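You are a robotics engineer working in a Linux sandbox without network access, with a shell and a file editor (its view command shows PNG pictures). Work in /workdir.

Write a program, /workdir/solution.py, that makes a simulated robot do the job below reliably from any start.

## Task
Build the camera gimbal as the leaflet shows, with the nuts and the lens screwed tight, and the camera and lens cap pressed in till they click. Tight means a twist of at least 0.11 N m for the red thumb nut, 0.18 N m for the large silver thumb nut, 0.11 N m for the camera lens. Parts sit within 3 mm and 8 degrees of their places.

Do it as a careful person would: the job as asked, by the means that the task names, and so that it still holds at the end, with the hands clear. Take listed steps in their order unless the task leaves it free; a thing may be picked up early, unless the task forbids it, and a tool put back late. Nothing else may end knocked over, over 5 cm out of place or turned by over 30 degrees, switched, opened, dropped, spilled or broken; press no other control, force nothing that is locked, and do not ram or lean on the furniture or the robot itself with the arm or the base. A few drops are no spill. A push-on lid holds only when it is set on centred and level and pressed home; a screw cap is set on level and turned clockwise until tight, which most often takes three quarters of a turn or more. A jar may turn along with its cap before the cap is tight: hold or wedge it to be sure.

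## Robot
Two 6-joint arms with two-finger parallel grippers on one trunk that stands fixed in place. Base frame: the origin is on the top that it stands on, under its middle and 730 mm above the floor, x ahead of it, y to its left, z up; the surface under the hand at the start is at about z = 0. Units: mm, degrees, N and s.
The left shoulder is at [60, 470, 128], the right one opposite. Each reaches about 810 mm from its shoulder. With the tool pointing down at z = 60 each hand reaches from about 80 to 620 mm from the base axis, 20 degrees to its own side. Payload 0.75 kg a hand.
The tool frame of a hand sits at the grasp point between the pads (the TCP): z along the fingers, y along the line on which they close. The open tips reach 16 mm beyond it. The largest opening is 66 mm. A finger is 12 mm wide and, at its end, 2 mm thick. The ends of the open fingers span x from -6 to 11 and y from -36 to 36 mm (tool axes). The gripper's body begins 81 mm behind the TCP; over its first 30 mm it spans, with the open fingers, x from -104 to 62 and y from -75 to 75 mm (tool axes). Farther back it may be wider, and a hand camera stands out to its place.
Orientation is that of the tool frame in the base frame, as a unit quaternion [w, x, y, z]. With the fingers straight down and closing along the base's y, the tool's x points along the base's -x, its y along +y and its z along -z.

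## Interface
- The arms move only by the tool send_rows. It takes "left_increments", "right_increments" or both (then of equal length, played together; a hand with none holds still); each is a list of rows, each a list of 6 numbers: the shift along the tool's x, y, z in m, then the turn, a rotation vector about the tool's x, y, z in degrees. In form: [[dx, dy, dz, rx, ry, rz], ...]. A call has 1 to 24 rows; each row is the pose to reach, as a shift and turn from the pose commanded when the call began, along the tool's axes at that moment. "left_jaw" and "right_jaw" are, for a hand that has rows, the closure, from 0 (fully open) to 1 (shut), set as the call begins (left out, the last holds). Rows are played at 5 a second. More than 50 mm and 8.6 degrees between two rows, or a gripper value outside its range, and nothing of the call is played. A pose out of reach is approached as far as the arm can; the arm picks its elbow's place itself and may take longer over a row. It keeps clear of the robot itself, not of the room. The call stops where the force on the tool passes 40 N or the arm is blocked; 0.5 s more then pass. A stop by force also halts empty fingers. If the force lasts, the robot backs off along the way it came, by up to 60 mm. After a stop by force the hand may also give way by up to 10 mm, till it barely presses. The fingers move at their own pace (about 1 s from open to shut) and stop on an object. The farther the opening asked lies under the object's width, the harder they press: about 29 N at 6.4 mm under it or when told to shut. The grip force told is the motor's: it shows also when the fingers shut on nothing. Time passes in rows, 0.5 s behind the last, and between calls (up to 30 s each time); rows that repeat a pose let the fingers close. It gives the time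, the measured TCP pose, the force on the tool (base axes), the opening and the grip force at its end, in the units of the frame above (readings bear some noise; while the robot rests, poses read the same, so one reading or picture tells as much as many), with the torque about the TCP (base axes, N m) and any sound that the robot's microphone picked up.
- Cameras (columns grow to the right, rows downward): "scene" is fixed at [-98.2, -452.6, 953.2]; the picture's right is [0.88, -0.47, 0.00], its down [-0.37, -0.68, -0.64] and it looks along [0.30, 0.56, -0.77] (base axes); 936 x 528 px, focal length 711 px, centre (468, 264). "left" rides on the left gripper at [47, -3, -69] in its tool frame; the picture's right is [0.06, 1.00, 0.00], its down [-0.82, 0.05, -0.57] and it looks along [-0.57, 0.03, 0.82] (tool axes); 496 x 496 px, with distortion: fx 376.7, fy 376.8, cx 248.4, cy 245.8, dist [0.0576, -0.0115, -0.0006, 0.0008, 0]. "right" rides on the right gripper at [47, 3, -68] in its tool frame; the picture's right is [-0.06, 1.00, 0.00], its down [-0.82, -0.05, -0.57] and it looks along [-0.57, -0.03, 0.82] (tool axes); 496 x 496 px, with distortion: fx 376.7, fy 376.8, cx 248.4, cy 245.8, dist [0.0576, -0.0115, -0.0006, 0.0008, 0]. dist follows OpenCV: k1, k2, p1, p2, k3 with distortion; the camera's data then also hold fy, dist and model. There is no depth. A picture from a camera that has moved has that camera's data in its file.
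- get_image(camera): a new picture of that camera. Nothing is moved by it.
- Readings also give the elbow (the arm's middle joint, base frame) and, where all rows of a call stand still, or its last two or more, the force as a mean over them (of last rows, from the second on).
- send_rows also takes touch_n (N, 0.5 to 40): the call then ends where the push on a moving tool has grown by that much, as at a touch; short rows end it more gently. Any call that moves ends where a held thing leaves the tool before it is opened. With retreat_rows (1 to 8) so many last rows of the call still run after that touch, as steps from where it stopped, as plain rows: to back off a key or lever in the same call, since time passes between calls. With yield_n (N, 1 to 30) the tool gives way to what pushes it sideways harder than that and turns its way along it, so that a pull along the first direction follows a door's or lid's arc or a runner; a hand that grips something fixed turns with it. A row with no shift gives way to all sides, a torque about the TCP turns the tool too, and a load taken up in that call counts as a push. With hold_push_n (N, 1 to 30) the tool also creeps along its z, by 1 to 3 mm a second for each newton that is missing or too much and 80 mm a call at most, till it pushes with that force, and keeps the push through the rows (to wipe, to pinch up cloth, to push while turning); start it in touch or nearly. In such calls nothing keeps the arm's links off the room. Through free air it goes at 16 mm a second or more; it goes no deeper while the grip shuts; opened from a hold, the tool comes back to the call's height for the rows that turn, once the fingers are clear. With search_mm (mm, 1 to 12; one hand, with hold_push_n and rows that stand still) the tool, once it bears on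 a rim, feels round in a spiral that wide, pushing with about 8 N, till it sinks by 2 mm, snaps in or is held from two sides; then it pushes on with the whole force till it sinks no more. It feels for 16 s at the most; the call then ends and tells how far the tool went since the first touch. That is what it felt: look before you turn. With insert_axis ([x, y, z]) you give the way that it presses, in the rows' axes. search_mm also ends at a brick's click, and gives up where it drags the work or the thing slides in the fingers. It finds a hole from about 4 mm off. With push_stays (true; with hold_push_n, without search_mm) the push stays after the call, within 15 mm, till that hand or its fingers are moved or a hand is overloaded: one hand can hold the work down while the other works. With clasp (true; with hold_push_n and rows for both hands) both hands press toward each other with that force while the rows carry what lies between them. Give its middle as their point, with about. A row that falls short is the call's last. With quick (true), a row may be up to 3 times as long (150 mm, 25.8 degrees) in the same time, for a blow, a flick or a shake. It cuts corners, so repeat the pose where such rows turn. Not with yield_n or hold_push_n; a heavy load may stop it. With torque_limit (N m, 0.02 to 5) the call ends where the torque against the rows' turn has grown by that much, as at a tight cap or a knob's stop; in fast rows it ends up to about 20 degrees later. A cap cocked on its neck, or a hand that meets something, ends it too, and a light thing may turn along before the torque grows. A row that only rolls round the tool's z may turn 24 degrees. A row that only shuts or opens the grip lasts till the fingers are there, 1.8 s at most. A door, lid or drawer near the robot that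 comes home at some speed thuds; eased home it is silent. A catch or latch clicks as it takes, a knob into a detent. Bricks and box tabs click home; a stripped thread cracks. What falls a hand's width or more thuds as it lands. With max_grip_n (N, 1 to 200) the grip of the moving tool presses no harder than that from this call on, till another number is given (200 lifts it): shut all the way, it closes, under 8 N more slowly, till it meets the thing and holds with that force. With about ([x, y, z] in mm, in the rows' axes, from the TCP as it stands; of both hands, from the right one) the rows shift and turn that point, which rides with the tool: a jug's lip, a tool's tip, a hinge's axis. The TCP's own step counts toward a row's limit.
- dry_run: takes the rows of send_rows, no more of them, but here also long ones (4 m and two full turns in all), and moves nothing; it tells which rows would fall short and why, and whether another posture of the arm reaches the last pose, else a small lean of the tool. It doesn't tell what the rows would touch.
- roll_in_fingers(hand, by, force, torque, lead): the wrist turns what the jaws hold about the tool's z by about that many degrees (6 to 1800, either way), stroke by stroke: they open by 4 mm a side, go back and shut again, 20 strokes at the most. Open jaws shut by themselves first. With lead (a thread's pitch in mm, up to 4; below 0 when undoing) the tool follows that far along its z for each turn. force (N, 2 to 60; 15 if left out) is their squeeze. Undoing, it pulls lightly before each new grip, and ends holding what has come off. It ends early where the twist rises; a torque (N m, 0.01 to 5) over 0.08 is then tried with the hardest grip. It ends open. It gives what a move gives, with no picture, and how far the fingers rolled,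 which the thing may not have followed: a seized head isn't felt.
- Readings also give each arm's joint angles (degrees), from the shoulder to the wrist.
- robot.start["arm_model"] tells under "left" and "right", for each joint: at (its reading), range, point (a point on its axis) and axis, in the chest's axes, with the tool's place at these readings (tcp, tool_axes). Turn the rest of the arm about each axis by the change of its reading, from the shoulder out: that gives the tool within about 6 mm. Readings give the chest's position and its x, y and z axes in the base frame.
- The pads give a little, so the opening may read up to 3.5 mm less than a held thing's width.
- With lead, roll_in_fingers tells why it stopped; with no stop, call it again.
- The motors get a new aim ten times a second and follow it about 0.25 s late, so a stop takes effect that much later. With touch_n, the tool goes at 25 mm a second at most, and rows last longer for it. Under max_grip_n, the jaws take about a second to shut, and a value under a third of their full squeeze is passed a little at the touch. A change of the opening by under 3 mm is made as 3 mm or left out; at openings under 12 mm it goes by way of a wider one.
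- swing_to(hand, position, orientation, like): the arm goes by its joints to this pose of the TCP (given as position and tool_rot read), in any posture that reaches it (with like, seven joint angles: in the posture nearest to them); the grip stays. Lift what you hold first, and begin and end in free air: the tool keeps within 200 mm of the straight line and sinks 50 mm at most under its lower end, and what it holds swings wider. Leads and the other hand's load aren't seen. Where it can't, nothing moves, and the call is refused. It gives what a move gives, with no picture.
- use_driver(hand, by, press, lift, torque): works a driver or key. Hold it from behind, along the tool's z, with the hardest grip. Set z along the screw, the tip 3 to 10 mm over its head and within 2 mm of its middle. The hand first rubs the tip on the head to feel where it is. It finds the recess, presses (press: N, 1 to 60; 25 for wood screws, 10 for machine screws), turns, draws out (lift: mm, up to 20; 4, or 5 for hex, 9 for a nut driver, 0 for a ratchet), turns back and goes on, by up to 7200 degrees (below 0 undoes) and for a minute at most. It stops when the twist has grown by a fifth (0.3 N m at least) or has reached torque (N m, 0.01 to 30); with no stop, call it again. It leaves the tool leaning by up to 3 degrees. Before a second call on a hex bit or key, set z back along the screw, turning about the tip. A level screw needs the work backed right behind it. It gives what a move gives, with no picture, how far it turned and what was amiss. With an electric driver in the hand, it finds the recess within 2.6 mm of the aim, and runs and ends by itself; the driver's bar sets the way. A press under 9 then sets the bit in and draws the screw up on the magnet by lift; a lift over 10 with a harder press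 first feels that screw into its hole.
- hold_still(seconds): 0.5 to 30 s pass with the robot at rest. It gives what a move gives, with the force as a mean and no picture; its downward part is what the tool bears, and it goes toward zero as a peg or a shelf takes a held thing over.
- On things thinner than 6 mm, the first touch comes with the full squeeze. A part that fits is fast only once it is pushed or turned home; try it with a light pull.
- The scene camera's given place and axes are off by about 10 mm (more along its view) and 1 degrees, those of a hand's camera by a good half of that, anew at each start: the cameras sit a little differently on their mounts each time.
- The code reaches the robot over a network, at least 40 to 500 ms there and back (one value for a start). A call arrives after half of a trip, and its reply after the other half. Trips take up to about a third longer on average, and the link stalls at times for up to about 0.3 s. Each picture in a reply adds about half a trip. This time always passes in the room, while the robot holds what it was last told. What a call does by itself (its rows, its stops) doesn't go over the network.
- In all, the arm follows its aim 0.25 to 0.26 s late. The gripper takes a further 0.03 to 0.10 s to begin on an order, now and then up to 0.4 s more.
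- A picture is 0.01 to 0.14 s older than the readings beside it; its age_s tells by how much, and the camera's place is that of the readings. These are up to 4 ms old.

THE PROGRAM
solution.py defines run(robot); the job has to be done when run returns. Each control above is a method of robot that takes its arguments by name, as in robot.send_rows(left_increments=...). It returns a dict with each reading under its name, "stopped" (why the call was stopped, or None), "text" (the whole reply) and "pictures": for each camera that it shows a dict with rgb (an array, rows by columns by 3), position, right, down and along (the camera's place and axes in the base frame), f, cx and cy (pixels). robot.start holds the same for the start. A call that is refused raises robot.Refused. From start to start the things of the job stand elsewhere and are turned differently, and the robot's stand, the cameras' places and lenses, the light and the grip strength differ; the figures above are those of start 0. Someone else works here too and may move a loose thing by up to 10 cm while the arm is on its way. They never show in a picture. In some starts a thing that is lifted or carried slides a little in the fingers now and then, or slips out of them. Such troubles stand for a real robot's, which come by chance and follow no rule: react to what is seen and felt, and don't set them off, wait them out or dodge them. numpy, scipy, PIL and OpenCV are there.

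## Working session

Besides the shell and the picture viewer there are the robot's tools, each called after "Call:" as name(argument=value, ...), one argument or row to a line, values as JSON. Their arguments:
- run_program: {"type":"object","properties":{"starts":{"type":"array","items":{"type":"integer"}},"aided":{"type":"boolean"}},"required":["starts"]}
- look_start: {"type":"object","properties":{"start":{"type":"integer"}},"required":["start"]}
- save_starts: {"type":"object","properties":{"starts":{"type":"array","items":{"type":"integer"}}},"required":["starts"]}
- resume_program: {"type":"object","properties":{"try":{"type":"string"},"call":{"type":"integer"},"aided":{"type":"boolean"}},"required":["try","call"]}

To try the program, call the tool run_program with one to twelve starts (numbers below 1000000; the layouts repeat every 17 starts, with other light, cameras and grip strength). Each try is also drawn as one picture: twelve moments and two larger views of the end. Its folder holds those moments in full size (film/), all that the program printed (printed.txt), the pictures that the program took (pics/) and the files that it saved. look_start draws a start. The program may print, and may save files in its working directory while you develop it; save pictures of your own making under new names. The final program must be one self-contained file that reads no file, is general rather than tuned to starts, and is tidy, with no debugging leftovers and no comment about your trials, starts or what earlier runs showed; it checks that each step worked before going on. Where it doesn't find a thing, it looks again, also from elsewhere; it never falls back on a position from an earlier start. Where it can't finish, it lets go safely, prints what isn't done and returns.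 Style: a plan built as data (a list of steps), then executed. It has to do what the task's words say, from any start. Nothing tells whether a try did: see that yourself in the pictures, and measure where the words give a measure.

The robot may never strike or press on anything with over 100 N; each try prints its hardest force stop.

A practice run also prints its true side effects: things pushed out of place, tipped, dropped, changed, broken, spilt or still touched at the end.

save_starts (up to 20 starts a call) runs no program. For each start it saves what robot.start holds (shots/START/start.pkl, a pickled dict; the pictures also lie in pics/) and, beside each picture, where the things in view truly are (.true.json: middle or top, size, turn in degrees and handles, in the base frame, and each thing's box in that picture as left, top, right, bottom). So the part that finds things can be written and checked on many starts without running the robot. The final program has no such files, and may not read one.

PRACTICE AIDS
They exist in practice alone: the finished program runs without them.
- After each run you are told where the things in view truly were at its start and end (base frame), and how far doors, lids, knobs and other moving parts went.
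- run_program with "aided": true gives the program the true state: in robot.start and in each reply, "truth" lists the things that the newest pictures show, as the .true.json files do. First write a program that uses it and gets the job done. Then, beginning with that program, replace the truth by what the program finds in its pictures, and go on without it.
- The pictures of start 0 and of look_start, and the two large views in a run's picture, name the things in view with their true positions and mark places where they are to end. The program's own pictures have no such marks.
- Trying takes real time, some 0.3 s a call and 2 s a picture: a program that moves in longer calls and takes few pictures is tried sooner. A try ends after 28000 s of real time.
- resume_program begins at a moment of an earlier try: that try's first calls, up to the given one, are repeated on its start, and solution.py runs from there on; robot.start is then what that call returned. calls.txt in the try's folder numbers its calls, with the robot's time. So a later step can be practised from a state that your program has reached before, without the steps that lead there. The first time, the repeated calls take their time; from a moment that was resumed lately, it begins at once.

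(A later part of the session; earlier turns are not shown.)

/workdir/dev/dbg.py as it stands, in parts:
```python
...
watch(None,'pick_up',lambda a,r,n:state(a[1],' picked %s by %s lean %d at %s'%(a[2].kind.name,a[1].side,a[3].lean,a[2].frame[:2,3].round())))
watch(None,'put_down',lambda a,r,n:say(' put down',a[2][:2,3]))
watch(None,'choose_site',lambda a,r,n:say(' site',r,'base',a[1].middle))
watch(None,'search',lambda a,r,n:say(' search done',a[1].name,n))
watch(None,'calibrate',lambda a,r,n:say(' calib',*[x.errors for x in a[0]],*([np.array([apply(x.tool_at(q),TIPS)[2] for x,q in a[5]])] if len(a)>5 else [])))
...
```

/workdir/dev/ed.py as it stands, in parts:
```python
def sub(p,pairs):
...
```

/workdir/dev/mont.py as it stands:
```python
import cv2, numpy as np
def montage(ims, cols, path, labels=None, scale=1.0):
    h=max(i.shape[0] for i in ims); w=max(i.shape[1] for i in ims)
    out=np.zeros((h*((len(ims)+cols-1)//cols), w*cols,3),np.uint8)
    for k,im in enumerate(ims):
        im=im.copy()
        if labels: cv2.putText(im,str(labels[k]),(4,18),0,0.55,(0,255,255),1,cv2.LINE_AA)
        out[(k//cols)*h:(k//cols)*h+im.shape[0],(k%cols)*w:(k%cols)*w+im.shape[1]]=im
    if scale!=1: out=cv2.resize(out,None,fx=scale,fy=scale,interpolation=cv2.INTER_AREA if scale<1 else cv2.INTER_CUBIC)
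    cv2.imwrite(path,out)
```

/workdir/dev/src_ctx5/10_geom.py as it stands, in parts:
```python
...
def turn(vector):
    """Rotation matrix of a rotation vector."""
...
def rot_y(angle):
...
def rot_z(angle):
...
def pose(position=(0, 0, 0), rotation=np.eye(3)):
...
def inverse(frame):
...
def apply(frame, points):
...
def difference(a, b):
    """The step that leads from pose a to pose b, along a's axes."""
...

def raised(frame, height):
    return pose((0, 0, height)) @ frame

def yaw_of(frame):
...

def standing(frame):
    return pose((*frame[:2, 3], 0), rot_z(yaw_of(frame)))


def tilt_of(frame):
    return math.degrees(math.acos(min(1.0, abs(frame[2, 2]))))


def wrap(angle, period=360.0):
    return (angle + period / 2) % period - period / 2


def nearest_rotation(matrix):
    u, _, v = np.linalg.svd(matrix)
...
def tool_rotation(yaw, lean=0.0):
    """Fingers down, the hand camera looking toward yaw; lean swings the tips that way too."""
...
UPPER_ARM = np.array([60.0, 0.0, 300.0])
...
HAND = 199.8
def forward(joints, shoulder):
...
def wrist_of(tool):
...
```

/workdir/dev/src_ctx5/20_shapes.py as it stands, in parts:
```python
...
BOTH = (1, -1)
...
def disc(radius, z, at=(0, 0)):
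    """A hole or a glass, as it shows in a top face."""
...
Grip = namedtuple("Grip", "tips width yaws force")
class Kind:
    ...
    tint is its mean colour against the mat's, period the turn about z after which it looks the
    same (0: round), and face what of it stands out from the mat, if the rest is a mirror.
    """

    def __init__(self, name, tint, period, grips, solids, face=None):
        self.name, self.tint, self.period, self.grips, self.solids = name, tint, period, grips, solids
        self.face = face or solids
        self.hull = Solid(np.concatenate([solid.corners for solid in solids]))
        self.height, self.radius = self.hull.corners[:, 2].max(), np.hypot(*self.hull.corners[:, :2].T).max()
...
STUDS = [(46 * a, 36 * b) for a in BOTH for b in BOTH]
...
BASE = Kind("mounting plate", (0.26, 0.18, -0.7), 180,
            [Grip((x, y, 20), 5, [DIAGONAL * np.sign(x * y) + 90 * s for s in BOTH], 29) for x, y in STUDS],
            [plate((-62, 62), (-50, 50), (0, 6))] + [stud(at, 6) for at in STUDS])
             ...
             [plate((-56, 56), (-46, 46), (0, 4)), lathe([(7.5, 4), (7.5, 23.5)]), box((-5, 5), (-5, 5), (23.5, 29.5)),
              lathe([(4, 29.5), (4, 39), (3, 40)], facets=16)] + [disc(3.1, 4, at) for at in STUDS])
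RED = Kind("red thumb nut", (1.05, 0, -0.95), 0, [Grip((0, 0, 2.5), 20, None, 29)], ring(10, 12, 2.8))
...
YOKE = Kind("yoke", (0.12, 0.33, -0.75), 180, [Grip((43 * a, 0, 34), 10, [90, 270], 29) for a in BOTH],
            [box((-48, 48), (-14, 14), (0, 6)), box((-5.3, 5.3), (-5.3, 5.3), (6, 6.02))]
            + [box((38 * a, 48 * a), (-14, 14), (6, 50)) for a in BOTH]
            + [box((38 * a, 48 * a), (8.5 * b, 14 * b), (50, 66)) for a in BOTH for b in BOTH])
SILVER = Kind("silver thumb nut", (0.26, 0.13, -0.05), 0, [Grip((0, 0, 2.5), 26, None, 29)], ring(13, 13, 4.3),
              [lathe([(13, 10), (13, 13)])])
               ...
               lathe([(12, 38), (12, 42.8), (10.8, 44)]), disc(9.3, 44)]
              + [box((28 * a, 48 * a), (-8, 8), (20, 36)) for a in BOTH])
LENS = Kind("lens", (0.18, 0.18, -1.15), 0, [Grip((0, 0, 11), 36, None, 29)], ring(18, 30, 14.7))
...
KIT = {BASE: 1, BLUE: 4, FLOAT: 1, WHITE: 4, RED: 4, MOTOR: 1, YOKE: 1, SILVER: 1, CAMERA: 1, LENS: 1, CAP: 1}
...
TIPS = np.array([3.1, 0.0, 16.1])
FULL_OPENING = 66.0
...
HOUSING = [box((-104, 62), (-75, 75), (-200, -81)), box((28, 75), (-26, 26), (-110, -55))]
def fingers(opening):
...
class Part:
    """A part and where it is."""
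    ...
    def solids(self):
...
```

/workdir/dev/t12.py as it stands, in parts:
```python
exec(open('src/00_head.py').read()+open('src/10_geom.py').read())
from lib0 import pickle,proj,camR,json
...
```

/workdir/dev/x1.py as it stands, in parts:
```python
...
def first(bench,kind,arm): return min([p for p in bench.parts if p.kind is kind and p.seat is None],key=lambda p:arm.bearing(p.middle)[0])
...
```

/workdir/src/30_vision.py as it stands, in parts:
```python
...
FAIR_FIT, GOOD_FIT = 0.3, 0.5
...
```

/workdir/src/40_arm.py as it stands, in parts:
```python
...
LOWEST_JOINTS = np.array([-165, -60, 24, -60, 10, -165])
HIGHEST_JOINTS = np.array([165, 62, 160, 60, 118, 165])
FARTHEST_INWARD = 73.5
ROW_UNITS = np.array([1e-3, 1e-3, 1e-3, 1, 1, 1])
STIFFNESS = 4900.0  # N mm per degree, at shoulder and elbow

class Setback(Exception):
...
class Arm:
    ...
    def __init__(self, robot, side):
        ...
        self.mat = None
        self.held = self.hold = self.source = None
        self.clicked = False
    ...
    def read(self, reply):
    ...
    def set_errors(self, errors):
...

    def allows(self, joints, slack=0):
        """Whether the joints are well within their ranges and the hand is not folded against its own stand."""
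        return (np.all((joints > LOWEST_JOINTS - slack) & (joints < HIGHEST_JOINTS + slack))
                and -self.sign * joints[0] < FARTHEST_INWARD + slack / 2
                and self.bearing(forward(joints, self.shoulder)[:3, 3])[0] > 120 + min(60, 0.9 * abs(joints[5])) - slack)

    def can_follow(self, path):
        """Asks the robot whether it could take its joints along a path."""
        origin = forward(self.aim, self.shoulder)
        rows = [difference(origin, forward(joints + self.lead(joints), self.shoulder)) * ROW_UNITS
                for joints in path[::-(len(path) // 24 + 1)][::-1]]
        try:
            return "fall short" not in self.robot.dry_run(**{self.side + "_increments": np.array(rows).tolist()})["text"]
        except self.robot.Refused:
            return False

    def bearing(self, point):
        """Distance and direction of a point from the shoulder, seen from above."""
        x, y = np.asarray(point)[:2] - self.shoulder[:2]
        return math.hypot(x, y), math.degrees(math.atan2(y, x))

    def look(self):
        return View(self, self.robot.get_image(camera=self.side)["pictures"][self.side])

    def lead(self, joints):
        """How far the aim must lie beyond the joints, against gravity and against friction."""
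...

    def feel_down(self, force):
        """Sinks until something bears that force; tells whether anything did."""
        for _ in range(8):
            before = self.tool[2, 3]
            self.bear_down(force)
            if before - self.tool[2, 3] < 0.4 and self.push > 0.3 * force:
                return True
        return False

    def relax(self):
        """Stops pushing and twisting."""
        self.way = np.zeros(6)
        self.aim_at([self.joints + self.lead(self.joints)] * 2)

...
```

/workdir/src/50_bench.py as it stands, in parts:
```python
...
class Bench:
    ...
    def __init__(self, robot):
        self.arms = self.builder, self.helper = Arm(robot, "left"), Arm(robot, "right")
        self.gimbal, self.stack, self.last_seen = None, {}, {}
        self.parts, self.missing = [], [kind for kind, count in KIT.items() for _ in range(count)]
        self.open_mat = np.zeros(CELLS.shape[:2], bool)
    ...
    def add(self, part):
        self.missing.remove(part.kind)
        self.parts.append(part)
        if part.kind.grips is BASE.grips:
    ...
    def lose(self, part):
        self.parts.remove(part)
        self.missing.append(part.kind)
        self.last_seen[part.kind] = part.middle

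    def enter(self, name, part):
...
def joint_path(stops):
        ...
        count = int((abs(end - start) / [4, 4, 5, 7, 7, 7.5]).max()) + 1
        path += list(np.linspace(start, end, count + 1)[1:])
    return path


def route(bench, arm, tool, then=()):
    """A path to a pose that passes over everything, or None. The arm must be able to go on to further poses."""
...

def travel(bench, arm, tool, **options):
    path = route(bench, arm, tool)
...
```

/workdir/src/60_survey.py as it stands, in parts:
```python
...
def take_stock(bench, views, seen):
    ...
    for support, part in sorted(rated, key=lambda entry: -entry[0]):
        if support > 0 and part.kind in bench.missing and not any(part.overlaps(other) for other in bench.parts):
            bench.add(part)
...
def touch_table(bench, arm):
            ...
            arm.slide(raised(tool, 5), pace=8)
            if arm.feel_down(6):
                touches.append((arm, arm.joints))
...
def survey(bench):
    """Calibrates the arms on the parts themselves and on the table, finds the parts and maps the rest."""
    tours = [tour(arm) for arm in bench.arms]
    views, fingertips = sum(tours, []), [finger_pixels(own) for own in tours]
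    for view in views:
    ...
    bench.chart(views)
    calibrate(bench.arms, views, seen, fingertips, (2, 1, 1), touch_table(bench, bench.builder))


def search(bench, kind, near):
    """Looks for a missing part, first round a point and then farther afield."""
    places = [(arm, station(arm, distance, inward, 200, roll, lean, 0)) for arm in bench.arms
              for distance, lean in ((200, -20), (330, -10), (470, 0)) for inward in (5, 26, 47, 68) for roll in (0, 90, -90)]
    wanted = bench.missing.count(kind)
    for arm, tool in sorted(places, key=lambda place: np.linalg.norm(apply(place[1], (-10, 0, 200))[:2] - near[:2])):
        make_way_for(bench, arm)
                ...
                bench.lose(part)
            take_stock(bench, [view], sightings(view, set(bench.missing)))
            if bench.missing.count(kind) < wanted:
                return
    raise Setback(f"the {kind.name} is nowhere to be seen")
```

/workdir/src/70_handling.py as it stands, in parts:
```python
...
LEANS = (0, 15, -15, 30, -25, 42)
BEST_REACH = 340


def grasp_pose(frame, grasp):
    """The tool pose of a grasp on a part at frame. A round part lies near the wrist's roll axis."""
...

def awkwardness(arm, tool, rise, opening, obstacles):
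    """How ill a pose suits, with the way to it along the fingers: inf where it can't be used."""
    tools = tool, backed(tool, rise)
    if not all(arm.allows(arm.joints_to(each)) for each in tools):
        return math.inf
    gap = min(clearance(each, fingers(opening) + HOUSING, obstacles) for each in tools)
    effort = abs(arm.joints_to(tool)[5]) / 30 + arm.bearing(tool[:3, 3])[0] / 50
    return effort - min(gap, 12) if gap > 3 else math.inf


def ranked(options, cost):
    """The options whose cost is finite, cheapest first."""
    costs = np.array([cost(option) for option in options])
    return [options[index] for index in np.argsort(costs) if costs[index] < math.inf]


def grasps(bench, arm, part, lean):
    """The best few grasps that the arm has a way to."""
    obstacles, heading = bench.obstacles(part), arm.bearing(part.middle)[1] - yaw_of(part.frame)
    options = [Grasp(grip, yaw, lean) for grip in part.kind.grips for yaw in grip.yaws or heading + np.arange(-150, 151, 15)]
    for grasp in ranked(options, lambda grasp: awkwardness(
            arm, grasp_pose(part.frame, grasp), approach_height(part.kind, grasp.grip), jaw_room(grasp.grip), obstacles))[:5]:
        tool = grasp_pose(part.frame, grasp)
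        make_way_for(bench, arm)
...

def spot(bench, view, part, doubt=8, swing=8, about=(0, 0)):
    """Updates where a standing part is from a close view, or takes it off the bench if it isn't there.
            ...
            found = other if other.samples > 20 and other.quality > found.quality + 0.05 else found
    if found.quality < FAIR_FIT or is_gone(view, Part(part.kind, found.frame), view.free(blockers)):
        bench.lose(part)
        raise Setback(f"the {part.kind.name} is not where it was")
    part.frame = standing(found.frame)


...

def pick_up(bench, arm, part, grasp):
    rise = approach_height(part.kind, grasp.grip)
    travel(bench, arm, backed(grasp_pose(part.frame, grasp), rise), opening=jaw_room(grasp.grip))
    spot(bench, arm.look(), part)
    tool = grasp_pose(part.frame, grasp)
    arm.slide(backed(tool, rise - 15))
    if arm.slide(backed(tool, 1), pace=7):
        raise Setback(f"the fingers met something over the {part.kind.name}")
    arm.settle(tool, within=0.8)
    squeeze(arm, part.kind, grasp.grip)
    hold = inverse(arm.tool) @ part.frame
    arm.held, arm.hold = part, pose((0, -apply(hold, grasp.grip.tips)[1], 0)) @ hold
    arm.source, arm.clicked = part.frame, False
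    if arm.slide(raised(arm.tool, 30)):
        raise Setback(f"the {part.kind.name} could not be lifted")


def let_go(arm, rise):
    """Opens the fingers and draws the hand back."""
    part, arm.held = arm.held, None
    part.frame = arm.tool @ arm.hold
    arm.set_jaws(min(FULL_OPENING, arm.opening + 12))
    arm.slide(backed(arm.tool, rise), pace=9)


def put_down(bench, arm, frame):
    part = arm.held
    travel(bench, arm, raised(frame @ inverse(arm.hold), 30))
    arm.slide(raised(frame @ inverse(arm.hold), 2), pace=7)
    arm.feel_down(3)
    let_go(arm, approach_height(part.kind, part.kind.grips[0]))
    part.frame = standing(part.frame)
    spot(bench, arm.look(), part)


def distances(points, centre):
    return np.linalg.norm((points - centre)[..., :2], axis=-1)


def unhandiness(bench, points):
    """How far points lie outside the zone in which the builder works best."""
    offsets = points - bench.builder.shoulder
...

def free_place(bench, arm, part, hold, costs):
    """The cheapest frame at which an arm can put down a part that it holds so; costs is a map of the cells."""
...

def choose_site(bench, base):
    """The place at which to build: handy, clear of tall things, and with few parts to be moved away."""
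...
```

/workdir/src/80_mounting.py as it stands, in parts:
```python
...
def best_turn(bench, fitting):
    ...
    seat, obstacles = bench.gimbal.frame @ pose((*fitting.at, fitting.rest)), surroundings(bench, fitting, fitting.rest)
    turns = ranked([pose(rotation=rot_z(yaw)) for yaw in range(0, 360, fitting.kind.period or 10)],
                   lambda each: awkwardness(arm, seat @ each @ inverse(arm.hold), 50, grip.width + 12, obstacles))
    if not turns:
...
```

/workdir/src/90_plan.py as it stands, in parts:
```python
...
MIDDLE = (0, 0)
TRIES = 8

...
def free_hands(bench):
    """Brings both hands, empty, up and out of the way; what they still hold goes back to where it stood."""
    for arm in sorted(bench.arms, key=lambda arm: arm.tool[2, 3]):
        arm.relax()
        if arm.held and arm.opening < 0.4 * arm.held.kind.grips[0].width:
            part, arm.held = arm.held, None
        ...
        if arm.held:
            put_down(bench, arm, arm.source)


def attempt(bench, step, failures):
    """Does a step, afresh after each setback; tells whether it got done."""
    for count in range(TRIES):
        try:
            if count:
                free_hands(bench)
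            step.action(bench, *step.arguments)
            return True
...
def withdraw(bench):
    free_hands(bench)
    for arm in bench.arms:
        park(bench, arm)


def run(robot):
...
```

View /workdir/view/a.png

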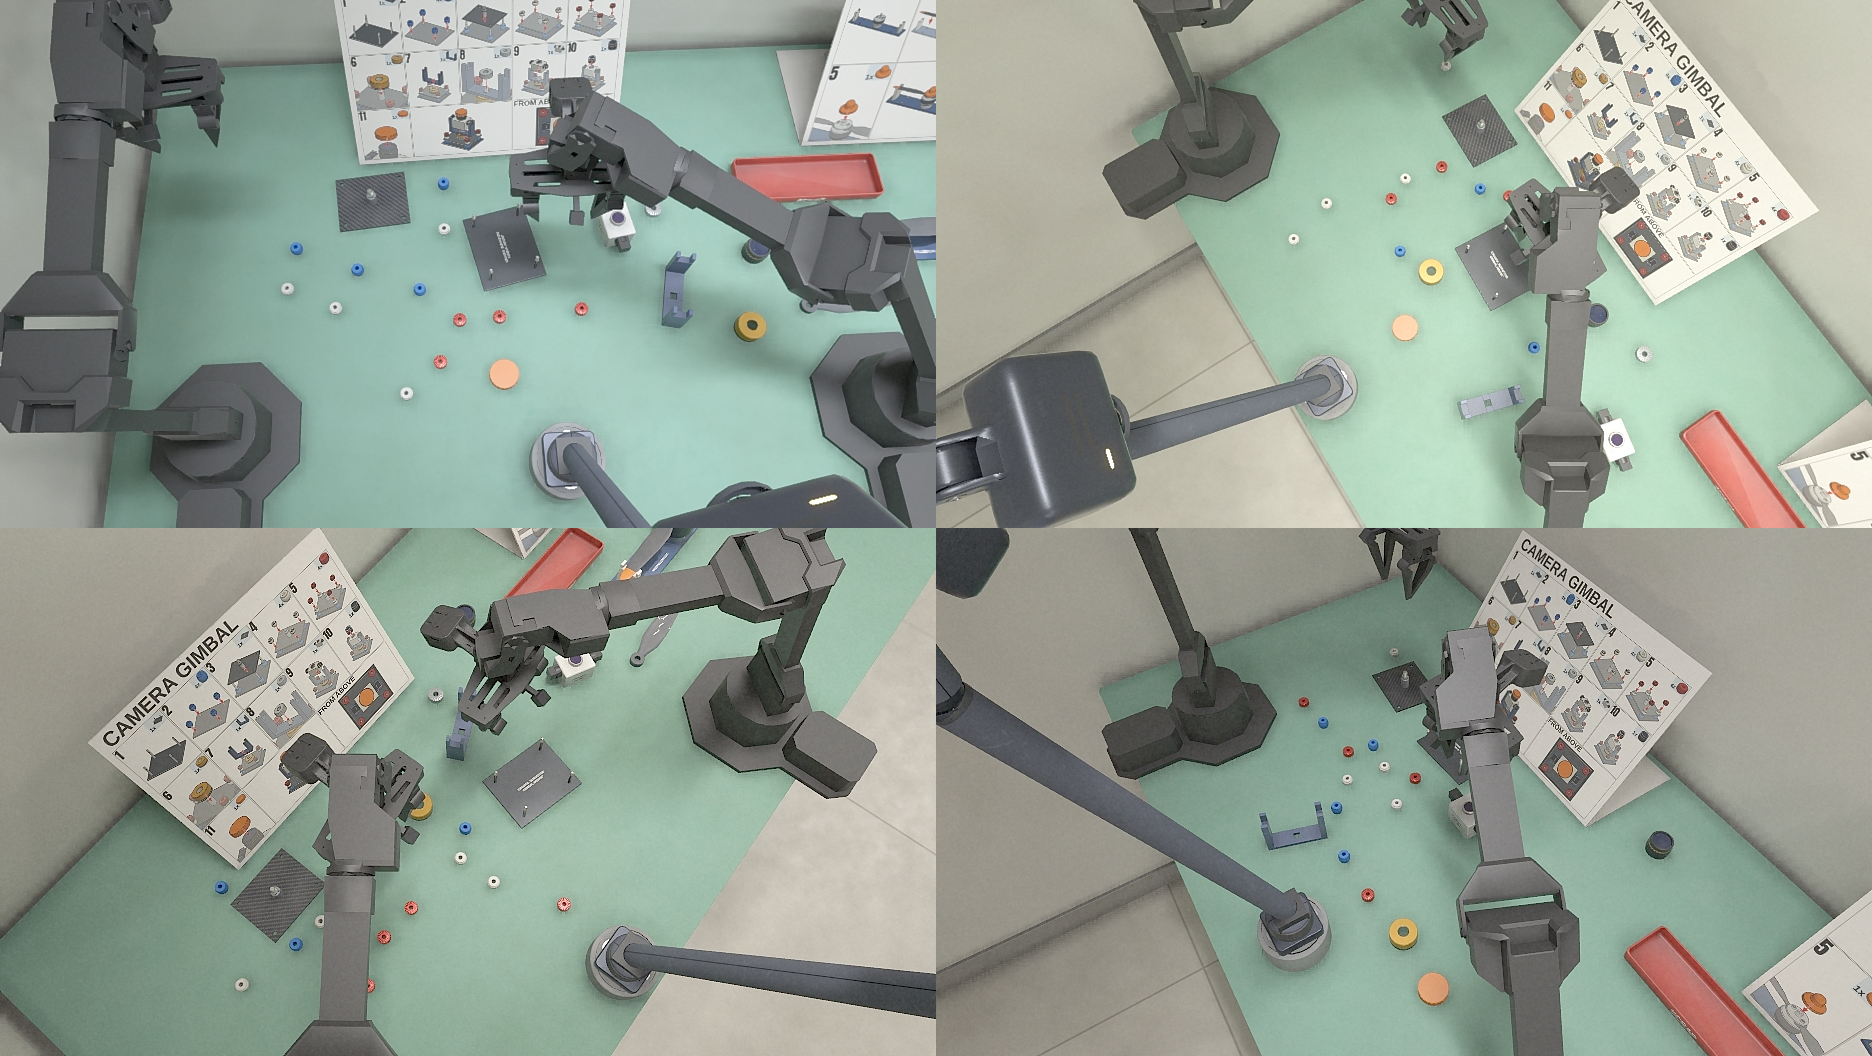

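```bash
cd /workdir; cp -r src dev/src_ctx6; cat dev/ed.py; cat > /tmp/p.py <<'E'
import sys; sys.path.insert(0,'dev')
from ed import sub
sub('src/10_geom.py',[('''def raised(frame, height):''','''def unwound(steps):
    """The same steps, with turns that go on smoothly beyond half a turn."""
    last = np.zeros(3)
    for step in steps:
        turns = step[3:], step[3:] * (1 - 360 / max(np.linalg.norm(step[3:]), 1))
        last = min(turns, key=lambda each: np.linalg.norm(each - last))
        yield np.r_[step[:3], last]


def raised(frame, height):'''),
('''def standing(frame):
    return pose((*frame[:2, 3], 0), rot_z(yaw_of(frame)))''','''def standing(frame, level=0.0):
    return pose((*frame[:2, 3], level), rot_z(yaw_of(frame)))'''),
('''def tilt_of(frame):
    return math.degrees(math.acos(min(1.0, abs(frame[2, 2]))))


def wrap(angle, period=360.0):
    return (angle + period / 2) % period - period / 2


''','''def distances(points, centre):
    """How far points lie from a centre, seen from above."""
    return np.linalg.norm((points - centre)[..., :2], axis=-1)


''')])
sub('src/40_arm.py',[
('FARTHEST_INWARD = 73.5\n','FARTHEST_INWARD = 73.5\nELBOW_ROOM = 50.0  # how far the elbow may stick out sideways\n'),
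(('    def allows(self','    def bearing(self'),'''    def allows(self, joints, slack=0):
        """Whether the joints are well within their ranges, with the elbow in and the hand off its own stand."""
        elbow = rot_z(joints[0]) @ rot_y(joints[1]) @ [0, 0, UPPER_ARM[2]]
        return (np.all((joints > LOWEST_JOINTS - slack) & (joints < HIGHEST_JOINTS + slack))
                and -self.sign * joints[0] < FARTHEST_INWARD + slack / 2
                and (joints[1] > 0 or self.sign * elbow[1] < ELBOW_ROOM + 2 * slack)
                and self.bearing(forward(joints, self.shoulder)[:3, 3])[0] > 120 + min(60, 0.9 * abs(joints[5])) - slack)

    def can_follow(self, path):
        """Asks the robot whether it could take its joints along a path."""
        origin = forward(self.aim, self.shoulder)
        steps = [difference(origin, forward(joints + self.lead(joints), self.shoulder)) for joints in path]
        rows = (np.array(list(unwound(steps))) * ROW_UNITS)[::-(len(path) // 24 + 1)][::-1]
        try:
            return "fall short" not in self.robot.dry_run(**{self.side + "_increments": rows.tolist()})["text"]
        except self.robot.Refused:
            return False

    def imagine(self, tool, part, hold, opening):
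        """The arm as it would be at a pose, holding a part."""
        other = copy.copy(self)
        other.joints, other.held, other.hold, other.opening = self.joints_to(tool), part, hold, opening
        return other

'''),
(('    def feel_down(self','    def relax(self'),'''    def feel_down(self, force):
        """Sinks until something bears that force, beyond the joints' friction; tells whether anything did."""
        needed = max(4.5, 0.8 * force)
        for _ in range(12):
            before = self.tool[2, 3]
            self.bear_down(force)
            if before - self.tool[2, 3] < 0.4:
                if self.push > needed:
                    return True
                force += 2.5
        return False

''')])
sub('src/50_bench.py',[
('''        self.gimbal, self.stack, self.last_seen = None, {}, {}
''','''        self.gimbal, self.stack, self.last_seen, self.strays = None, {}, {}, []
        self.setbacks, self.dice = 0, np.random.default_rng(1)
'''),
('''        self.missing.remove(part.kind)
''','''        self.missing.remove(part.kind.upright)
'''),
('''        self.missing.append(part.kind)
        self.last_seen[part.kind] = part.middle
''','''        self.missing.append(part.kind.upright)
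        self.strays.append(part.kind.upright)
        self.last_seen[part.kind.upright] = part.middle

    def ranked(self, options, cost):
        """The options whose cost is finite, cheapest first; setbacks stir the order, so that no mistake repeats."""
        costs = np.array([cost(option) for option in options]) + self.dice.normal(0, 1.5 * self.setbacks, len(options))
        return [options[index] for index in np.argsort(costs) if costs[index] < math.inf]
'''),
(('def route(bench','def travel(bench'),'''def ways(bench, arm, tool):
    """The paths to a pose that keep clear of everything, the most direct first."""
    body, obstacles = body_of(arm), bench.obstacles(arm.held)
    corners = np.concatenate([solid.corners for solid in body])
    ends = arm.tool, tool
    gaps = [clearance(end, body, obstacles) - 2 for end in ends]

    def passable(joints):
        here = arm.tool_at(joints)
        needed = min(20, *[gap + 0.1 * distances(here[:3, 3], end[:3, 3]) for gap, end in zip(gaps, ends)])
        return arm.allows(joints, 4) and clearance(here, body, obstacles) >= needed

    bottoms = [apply(end, corners)[:, 2].min() for end in ends]
    blind = (bench.missing or not arm.held) and distances(ends[0][:3, 3], ends[1][:3, 3]) > 60
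    lowest = max(kind.height for kind in [YOKE, *bench.missing]) + 8 if blind else 25
    levels = [lowest] + [level for level in (45, 70, 100, 130, 160, 190) if level > max(lowest, min(bottoms))]
    for inward, level, reach in itertools.product((90, 55), levels, (600, 520, 450)):
        tops = []
        for end, bottom in zip(ends, bottoms):
            distance, direction = arm.bearing(wrist_of(end))
            shift = rot_z(direction) @ [np.clip(distance, 215, reach) - distance, 0, max(0, level - bottom)]
            tops.append(arm.joints_to(pose(shift) @ end))
        swung_out = [np.r_[np.clip(top[0], -inward, inward), top[1:]] for top in tops]
        path = joint_path([arm.joints, tops[0], *swung_out, tops[1], arm.joints_to(tool)])
        if all(map(passable, path[1:])):
            yield path


def route(bench, arm, tool, then=()):
    """A way to a pose from which the arm can go on to further poses, or None."""
    for path in itertools.islice(ways(bench, arm, tool), 0, 7, 3):
        if arm.can_follow(path + [arm.joints_to(further) for further in then]):
            return path
    return None


'''),
('''        path += list(np.linspace(start, end, count + 1)[1:])
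    return path
''','''        path += list(np.linspace(start, end, count + 1)[1:]) if abs(end - start).max() > 0.01 else []
    return path or [stops[-1]]
''')])
sub('src/20_shapes.py',[
('''    same (0: round), and face what of it stands out from the mat, if the rest is a mirror.
    """

    def __init__(self, name, tint, period, grips, solids, face=None):
        self.name, self.tint, self.period, self.grips, self.solids = name, tint, period, grips, solids
        self.face = face or solids
''','''    same (0: round), and face what of it stands out from the mat, if the rest is a mirror. It can
    be fitted when held by one of its grips; the spare ones serve only to move it.
    """

    def __init__(self, name, tint, period, grips, solids, face=None, spare=()):
        self.name, self.tint, self.period, self.grips, self.solids = name, tint, period, grips, solids
        self.face, self.spare = face or solids, list(spare)
        self.upright, self.postures = self, [self]
'''),
('''+ [disc(3.1, 4, at) for at in STUDS])''','''+ [disc(3.1, 4, at) for at in STUDS],
             spare=[Grip((0, 0, 12), 15, None, 29)])'''),
('''for a in BOTH for b in BOTH])
SILVER''','''for a in BOTH for b in BOTH],
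            spare=[Grip((0, 0, 2), 28, [0, 180], 29)])
SILVER'''),
('''(20, 36)) for a in BOTH])''','''(20, 36)) for a in BOTH],
              spare=[Grip((0, 0, 39.5), 24, None, 29)])''')])
sub('src/60_survey.py',[
('''    tours = [tour(arm) for arm in bench.arms]
''','''    for arm in bench.arms:
        arm.follow(joint_path([arm.joints, arm.joints_to(station(arm, *PARK))]))
    tours = [tour(arm) for arm in bench.arms]
'''),
('''        if support > 0 and part.kind in bench.missing and''','''        if support > 0 and part.kind.upright in bench.missing and'''),
('''            if arm.feel_down(6):''','''            if arm.feel_down(7):'''),
('''touch_table(bench, bench.builder))
''','''touch_table(bench, bench.builder))
    bench.strays += bench.missing
    round_up(bench)
'''),
('def search(bench, kind, near):\n    """Looks for a missing part, first round a point and then farther afield."""\n','def search(bench, kind, looks=None):\n    """Looks for a missing part, first where it was last seen and then farther afield; tells whether it was found."""\n    near = bench.last_seen.get(kind, CELLS.mean(axis=(0, 1)))\n'),
('''    for arm, tool in sorted(places, key=lambda place: np.linalg.norm(apply(place[1], (-10, 0, 200))[:2] - near[:2])):''','''    for arm, tool in sorted(places, key=lambda place: distances(apply(place[1], (-10, 0, 200)), near))[:looks]:'''),
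('''            take_stock(bench, [view], sightings(view, set(bench.missing)))
            if bench.missing.count(kind) < wanted:
                return
    raise Setback(f"the {kind.name} is nowhere to be seen")
''','''            kinds = {posture for other in bench.missing for posture in other.postures}
            known = [solid for part in bench.parts for solid in part.solids()]
            take_stock(bench, [view], sightings(view, kinds, blockers=known))
            if bench.missing.count(kind) < wanted:
                return True
    return False


def round_up(bench):
    """Looks for the parts that have just gone missing, so that nothing gets put down on them."""
    while bench.strays:
        kind = bench.strays.pop()
        if kind in bench.missing:
            search(bench, kind, 18)
''')])
sub('src/70_handling.py',[
(('def awkwardness(arm','def spot(bench'),'''def awkwardness(arm, tool, rise, opening, obstacles):
    """How ill a pose suits, with the way to it along the fingers: inf where it can't be used."""
    tools = tool, backed(tool, rise)
    if not all(arm.allows(arm.joints_to(each)) for each in tools):
        return math.inf
    gap = min(clearance(each, fingers(opening) + HOUSING, obstacles) for each in tools)
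    effort = abs(arm.joints_to(tool)[5]) / 30 + arm.bearing(tool[:3, 3])[0] / 50
    return effort - min(gap, 12) if gap > 3 else math.inf


def grasps(bench, arm, part, grips, lean):
    """The best few grasps that the arm has a way to."""
    obstacles, heading = bench.obstacles(part), arm.bearing(part.middle)[1] - yaw_of(part.frame)
    options = [Grasp(grip, yaw, lean) for grip in grips for yaw in grip.yaws or heading + np.arange(-150, 151, 15)]
    for grasp in bench.ranked(options, lambda grasp: awkwardness(
            arm, grasp_pose(part.frame, grasp), approach_height(part.kind, grasp.grip), jaw_room(grasp.grip), obstacles))[:5]:
        tool = grasp_pose(part.frame, grasp)
        make_way_for(bench, arm)
        if route(bench, arm, backed(tool, approach_height(part.kind, grasp.grip)), [tool]):
            yield grasp


'''),
('''    if found.quality < FAIR_FIT or is_gone(''','''    least = FAIR_FIT if part is bench.gimbal and bench.stack else 0.45
    if found.quality < least or is_gone('''),
('''    part.frame = standing(found.frame)
''','''    part.frame = standing(found.frame, part.frame[2, 3])
'''),
(('def pick_up(bench','def unhandiness(bench'),'''def pick_up(bench, arm, part, grasp):
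    rise, expected = approach_height(part.kind, grasp.grip), part.middle
    travel(bench, arm, backed(grasp_pose(part.frame, grasp), rise), opening=jaw_room(grasp.grip))
    spot(bench, arm.look(), part)
    if distances(part.middle, expected) > 8:
        raise Setback(f"the {part.kind.name} has been moved")
    tool = grasp_pose(part.frame, grasp)
    if arm.slide(backed(tool, 1), pace=7, touch_n=GENTLE):
        raise Setback(f"the fingers met something over the {part.kind.name}")
    arm.settle(tool, within=0.8)
    squeeze(arm, part.kind, grasp.grip)
    hold = inverse(arm.tool) @ part.frame
    arm.held, arm.hold = part, pose((0, -apply(hold, grasp.grip.tips)[1], 0)) @ hold
    arm.grip, arm.source, arm.clicked = grasp.grip, part.frame, False
    if arm.slide(raised(arm.tool, LIFT)) or not grips_well(arm, grasp.grip):
        raise Setback(f"the {part.kind.name} could not be lifted")


def let_go(arm, rise):
    """Opens the fingers and draws the hand back."""
    part, arm.held = arm.held, None
    part.frame = arm.tool @ arm.hold
    arm.set_jaws(min(FULL_OPENING, arm.opening + 12))
    arm.slide(backed(arm.tool, rise), pace=9)


def put_down(bench, arm, frames):
    """Puts the held part down at the first of the frames that the arm has a way to."""
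    part = arm.held
    tool = next((tool for tool in (frame @ inverse(arm.hold) for frame in frames)
                 if route(bench, arm, raised(tool, LIFT), [tool])), None)
    if tool is None:
        raise Setback(f"no place to put the {part.kind.name} down")
    travel(bench, arm, raised(tool, LIFT))
    arm.slide(raised(tool, 3), pace=7, touch_n=GENTLE)
    arm.feel_down(3)
    let_go(arm, approach_height(part.kind, arm.grip))
    part.frame = standing(part.frame)
    spot(bench, arm.look(), part)


'''),
(('def free_place(bench','def choose_site(bench'),'''def free_places(bench, arm, costs):
    """A few frames at which an arm can put down what it holds, cheapest first; costs is a map of the cells."""
    part, rise = arm.held, approach_height(arm.held.kind, arm.grip)
    room, obstacles = bench.room(part), bench.obstacles(part)
    wrist = apply(inverse(arm.hold), (0, 0, -HAND))
    reach = distances(CELLS, arm.shoulder)
    costs = (costs + 2 * np.maximum(reach - 540, 0) - np.minimum(room - part.kind.radius, 45)
             + bench.dice.normal(0, 4 * bench.setbacks, room.shape))
    usable = (room > 0.5 * part.kind.radius + 18) & (reach < 580 + np.hypot(*wrist[:2])) & (costs < math.inf)
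    usable[1::2] = usable[:, 1::2] = False

    def best_frames(point):
        frames = [frame for frame in (pose(point, rot_z(yaw)) for yaw in range(0, 360, 20))
                  if room[cell_of(apply(frame, part.kind.cloud))].min() > 18]
        return bench.ranked(frames, lambda frame: awkwardness(
            arm, frame @ inverse(arm.hold), rise, arm.grip.width + 12, obstacles))[:1]

    frames = itertools.chain.from_iterable(map(best_frames, CELLS[usable][np.argsort(costs[usable])][:250]))
    return (frame for frame in itertools.islice(frames, 6) if any(ways(bench, arm, raised(frame @ inverse(arm.hold), LIFT))))


def relay(bench, part, costs):
    """Moves a part to a cheaper place on the table, with the arm that has to lean its hand least."""
    for grips, lean, arm in itertools.product((part.kind.grips, part.kind.spare), LEANS, bench.arms):
        for grasp in grasps(bench, arm, part, grips, lean):
            tool = grasp_pose(part.frame, grasp)
            loaded = arm.imagine(raised(tool, LIFT), part, inverse(tool) @ part.frame, grasp.grip)
            if next(free_places(bench, loaded, costs), None) is not None:
                pick_up(bench, arm, part, grasp)
                return put_down(bench, arm, free_places(bench, arm, costs))
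    raise Setback(f"neither hand can move the {part.kind.name}")


def locate(bench, kind):
    """The handiest part of a kind."""
    if not any(part.kind.upright is kind for part in bench.parts) and not search(bench, kind):
        raise Setback(f"the {kind.name} is nowhere to be seen")
    return min((part for part in bench.parts if part.kind.upright is kind),
               key=lambda part: unhandiness(bench, part.middle) + bench.dice.normal(0, 20 * bench.setbacks))


def fetch(bench, kind):
    """Takes a part into the builder's upright hand, by way of handier places where need be."""
    part, costs = locate(bench, kind), unhandiness(bench, CELLS)
    for _ in range(4):
        for grasp in grasps(bench, bench.builder, part, kind.grips, 0):
            return pick_up(bench, bench.builder, part, grasp)
        elsewhere = (distances(CELLS, part.middle) > 30) & (costs <= max(costs[cell_of(part.middle)] - 30, 0))
        relay(bench, part, np.where(elsewhere, costs, math.inf))
    raise Setback(f"the {kind.name} can't be brought within reach")


'''),
('BEST_REACH = 340\n','BEST_REACH = 340\nLIFT = 30\nGENTLE = 16  # N, a touch that stands out from the joints\' friction\n')])
sub('src/40_arm.py',[('''    def imagine(self, tool, part, hold, opening):
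        """The arm as it would be at a pose, holding a part."""
        other = copy.copy(self)
        other.joints, other.held, other.hold, other.opening = self.joints_to(tool), part, hold, opening
''','''    def imagine(self, tool, part, hold, grip):
        """The arm as it would be at a pose, holding a part."""
        other = copy.copy(self)
        other.joints, other.opening = self.joints_to(tool), grip.width
        other.held, other.hold, other.grip = part, hold, grip
'''),('self.held = self.hold = self.source = None','self.held = self.hold = self.grip = self.source = None')])
sub('src/80_mounting.py',[('''    turns = ranked([pose(rotation=rot_z(yaw)) for yaw in range(0, 360, fitting.kind.period or 10)],
                   lambda each''','''    turns = bench.ranked([pose(rotation=rot_z(yaw)) for yaw in range(0, 360, fitting.kind.period or 10)],
                         lambda each''')])
sub('src/90_plan.py',[('TRIES = 8','TRIES = 12'),
('''arm.opening < 0.4 * arm.held.kind.grips[0].width:''','''arm.opening < 0.4 * arm.grip.width:'''),
('''            put_down(bench, arm, arm.source)
''','''            put_down(bench, arm, free_places(bench, arm, distances(CELLS, arm.source[:3, 3])))
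'''),
('''what they still hold goes back to where it stood.''','''what they still hold goes back near where it stood.'''),
('''    for count in range(TRIES):
        try:
            if count:
                free_hands(bench)
''','''    for bench.setbacks in range(TRIES):
        try:
            if bench.setbacks:
                free_hands(bench)
                round_up(bench)
''')])
E
python3 /tmp/p.py; grep -n "tilt_of\|wrap(" src/*.py; ls runs/042_start*/ck | head -30 | tr '\n' ' '
```

```text
def sub(p,pairs):
    s=open(p).read()
    for a,b in pairs:
        if isinstance(a,tuple):
            i=s.index(a[0]); j=s.index(a[1],i) if a[1] else len(s); s=s[:i]+b+s[j:]
        else:
            assert a in s,(p,a); s=s.replace(a,b)
    open(p,'w').write(s)
runs/042_start1/ck: 1046.pkl 1097.pkl 1148.pkl 1427.pkl 1488.pkl 150.pkl 1508.pkl 1554.pkl 1603.pkl 1673.pkl 1689.pkl 189.pkl 218.pkl 243.pkl 268.pkl 309.pkl 350.pkl 377.pkl 407.pkl 432.pkl 475.pkl 497.pkl 631.pkl 652.pkl 724.pkl 786.pkl 874.pkl 919.pkl 992.pkl 
```

```bash
cd /workdir; cat >> dev/dbg.py <<'E'
def tilt_of(frame): return math.degrees(math.acos(min(1.0, abs(frame[2, 2]))))
_ls2=load_state
def load_state(path):
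    b,e=_ls2(path)
    for k,v in dict(strays=[],setbacks=0,dice=np.random.default_rng(1)).items(): b.__dict__.setdefault(k,v)
    for a in b.arms: a.__dict__.setdefault('grip',None)
    return b,e
E
sed -i "s/watch(None,'put_down',lambda a,r,n:say(' put down',a\[2\]\[:2,3\]))/watch(None,'put_down',lambda a,r,n:say(' put down'))/; s/say(' search done',a\[1\].name,n)/say(' search done',a[1].name,r,n)/" dev/dbg.py
cat > dev/fake.py <<'E'
# kinematic stand-in for the robot: tests the planner alone
import glob,os,sys,io,time,pickle
src=''.join(open(f).read() for f in sorted(glob.glob('/workdir/src/*.py')))
exec(src)
np.set_printoptions(suppress=True,precision=1,linewidth=220); cv2.setNumThreads(1)
KINDS={k.name:k for k in KIT}
class R: Refused=ZeroDivisionError
class Un(pickle.Unpickler):
    def persistent_load(s,k): return R if k=='robot' else BASE.grips if k=='grips' else globals()[k[6:]] if k.startswith('class ') else KINDS[k]
    def find_class(s,m,n): return globals()[n] if n in('Bench','Arm','Part','Kind','Solid','Grip') else super().find_class(m,n)
def load(s):
    fs=[]
    for pat in ([f'04[3-9]_start{s}',f'042_start{s}'] if s else ['033_start0']):
        fs=fs or [f for f in glob.glob(f'/workdir/runs/{pat}/ck/*.pkl')]
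    f=min(fs,key=lambda p:int(os.path.basename(p)[:-4]))
    n,b,e=Un(open(f,'rb')).load()
    for k,v in dict(strays=[],setbacks=0,dice=np.random.default_rng(1),stack={},last_seen={}).items(): b.__dict__.setdefault(k,v)
    for a in b.arms: a.held=a.grip=None; a.set_errors(a.errors*(np.arange(17)>8)*(np.arange(17)<15))
    return b
EV=[]
def follow(s,path,opening=None,**o):
    for q in path:
        if not s.allows(q,6): EV.append('LIMIT %s %s'%(s.side,q)); break
    s.joints=s.aim=path[-1]
    if opening is not None: s.opening=opening
Arm.follow=follow
def settle(s,tool,*a,**k): s.joints=s.aim=s.joints_to(tool)
Arm.settle=settle; Arm.can_follow=lambda s,p:True; Arm.look=lambda s:None; Arm.relax=lambda s:None
def feel_down(s,f):
    if s.held and foot_height(s)<8 and foot_height(s)<5: s.joints=s.joints_to(raised(s.tool,-min(3,foot_height(s))))
    return True
Arm.feel_down=feel_down
def set_jaws(s,o,f=0): s.opening=o
Arm.set_jaws=set_jaws
def bear_down(s,f): s.clicked=True; return dict(stopped=None)
Arm.bear_down=bear_down
def squeeze(arm,kind,grip): arm.opening=grip.width-1
def spot(*a,**k): pass
check_hold=confirm=spot
def find_axis(bench,view,at,*a): return standing(bench.gimbal.frame@pose((*at,0)))
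def feel_in(arm,tool,entry,rest): arm.slide(tool); arm.slide(raised(tool,max(-4,rest-entry))); return True
def screw_tight(bench,fitting,seat,pitch,torque):
    arm, kind, grip = bench.builder, fitting.kind, fitting.kind.grips[0]
    axis=inspect(bench, fitting.at, bench.gimbal.kind.height + 30, None)
    start,last=free_sweep(bench,fitting,pose(axis[:3, 3] + [0, 0, seat + grip.tips[2] + TIPS[2]], tool_rotation(0)),grip.width+7)
    travel(bench, arm, raised(start, kind.height + 15), opening=grip.width+7); arm.slide(start); arm.slide(raised(start,50))
    bench.enter(fitting.name, Part(kind, pose((*fitting.at, seat))))
_pu=pick_up
def pick_up(bench,arm,part,grasp):
    EV.append('%s%s%s'%(part.kind.name[:3],arm.side[0].upper(),grasp.lean or '')); _pu(bench,arm,part,grasp)
_print=print
def print(*a): EV.append(' '.join(map(str,a)))
if __name__=='__main__':
    for s in map(int,sys.argv[1:]):
        b=load(s); EV.clear(); t=time.process_time(); TRIES=3; ok=True
        for step in make_plan()[1:]+[Step('away',withdraw,[])]:
            if not attempt(b,step,(Setback,)): ok=False; break
        _print(s,'OK' if ok else 'FAIL','%.0fs'%(time.process_time()-t),b.gimbal.frame[:2,3],len([e for e in EV if len(e)<9]),' '.join(e for e in EV if e[-1]!='L' ),flush=True)
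E
(python3 dev/fake.py 0 1 2 3 4 5 6 > /tmp/f1.txt 2>&1 &  python3 dev/fake.py 7 8 9 10 11 12 > /tmp/f2.txt 2>&1; wait); cut -c1-600 /tmp/f1.txt /tmp/f2.txt
```

```text
0 OK 22s [216. 162.] 28 whiL-25 redR panL15 yokR silR42 camR lenR lenR
1 OK 45s [384. 450.] 29 whiL15 redL15 panR-15 yokR silR camR lenR lenL15
2 FAIL 47s [204. 162.] 30 whiL15 bluL15 bluL30 redL15 redL15 panR yokR-15 silR camL15 lenR put on the lens cap: neither hand can move the lens cap put on the lens cap: neither hand can move the lens cap put on the lens cap: neither hand can move the lens cap
3 FAIL 26s [348. 378.] 16 bluR15 bluR whiL15 whiL30 tighten the red thumb nut 2: no free way for the left hand tighten the red thumb nut 2: no free way for the left hand tighten the red thumb nut 2: no free way for the left hand
4 FAIL 22s [408. 378.] 18 bluL15 whiL15 redL15 tighten the red thumb nut 4: no free way for the left hand tighten the red thumb nut 4: no free way for the left hand tighten the red thumb nut 4: no free way for the left hand
5 OK 70s [264. 198.] 35 bluL15 bluL30 bluR15 whiL-25 whiL15 whiR redL15 panR yokR silR camR lenR30 lenR
6 FAIL 19s [396. 402.] 18 bluL15 whiL15 whiR whiR put on the red thumb nut 4: no free way for the left hand put on the red thumb nut 4: no free way for the left hand put on the red thumb nut 4: no free way for the left hand
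7 FAIL 20s [396. 414.] 17 bluL15 bluL-25 bluR15 whiL15 whiL15 tighten the red thumb nut 2: no free way for the left hand tighten the red thumb nut 2: no free way for the left hand tighten the red thumb nut 2: no free way for the left hand
8 FAIL 16s [360. 390.] 16 mouR bluL-15 bluR tighten the red thumb nut 2: no free way for the left hand tighten the red thumb nut 2: no free way for the left hand tighten the red thumb nut 2: no free way for the left hand
9 OK 28s [372. 378.] 27 bluL15 bluL-15 silR lenR lenR
10 OK 55s [324. 174.] 31 bluL15 whiL15 whiL15 redL30 redR panL30 yokR-15 camR lenR
11 OK 35s [348. 378.] 29 bluL15 bluL-15 redL30 panR15 yokL30 silR15 lenR lenR15
12 OK 22s [396. 354.] 26 redL15 silR30 camR lenR lenR
```

```bash
cd /workdir; cat > /tmp/d.py <<'E'
__name__='x'
exec(open('/workdir/dev/fake.py').read())
import traceback
b=load(int(sys.argv[1]))
_t=travel
def travel(bench,arm,tool,**o):
    try: _t(bench,arm,tool,**o)
    except Setback:
        _print([f.name for f in traceback.extract_stack()][-4:],arm.joints,arm.joints_to(tool),arm.tool[:3,3],tool[:3,3],arm.allows(arm.joints,4),arm.allows(arm.joints_to(tool),4))
        body,obs=body_of(arm),bench.obstacles(arm.held); _print('gaps',[clearance(e,body,obs) for e in (arm.tool,tool)])
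        raise
for step in make_plan()[1:]:
    try: step.action(b,*step.arguments)
    except Setback as e: _print(step.text,e); break
E
python3 /tmp/d.py 3 & python3 /tmp/d.py 6; wait
```

```text
['grasps', 'make_way_for', 'park', 'travel'] [ -19.8    6.2  106.    -0.    67.8 -156. ] [  0.  -13.  107.6   0.   85.4   0. ] [408.1 344.9 106.6] [350. 470. 210.] True True
gaps [np.float64(40.480000000000125), np.float64(43.0)]
put on the red thumb nut 4 no free way for the left hand
['<module>', 'screw_tight', 'travel'] [ -6.6  -6.6 121.2  -0.   65.4   0. ] [  -6.6   -4.3  123.9    0.    60.4 -156. ] [356.2 435.8 108.1] [356.2 435.8  83.6] True True
gaps [np.float64(31.155966318284477), np.float64(17.435050896136183)]
tighten the red thumb nut 2 no free way for the left hand
```

```bash
cd /workdir; python3 - <<'E'
import glob,cv2,numpy as np,sys
sys.path.insert(0,'dev')
from mont import montage
P=sorted(glob.glob('runs/042_start1/pics/*left.png'))
print(len(P),P[:20])
ims=[cv2.resize((255*(cv2.imread(p)/255.)**.6).astype('uint8'),None,fx=.8,fy=.8) for p in P[1:17]]
montage(ims,4,'view/a.png',[str(i) for i in range(16)])
E
```

```text
178 ['runs/042_start1/pics/000_left.png', 'runs/042_start1/pics/004_left.png', 'runs/042_start1/pics/008_left.png', 'runs/042_start1/pics/012_left.png', 'runs/042_start1/pics/015_left.png', 'runs/042_start1/pics/019_left.png', 'runs/042_start1/pics/023_left.png', 'runs/042_start1/pics/031_left.png', 'runs/042_start1/pics/038_left.png', 'runs/042_start1/pics/042_left.png', 'runs/042_start1/pics/046_left.png', 'runs/042_start1/pics/050_left.png', 'runs/042_start1/pics/053_left.png', 'runs/042_start1/pics/057_left.png', 'runs/042_start1/pics/062_left.png', 'runs/042_start1/pics/066_left.png', 'runs/042_start1/pics/1006_left.png', 'runs/042_start1/pics/1013_left.png',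 'runs/042_start1/pics/1021_left.png', 'runs/042_start1/pics/1028_left.png']
```

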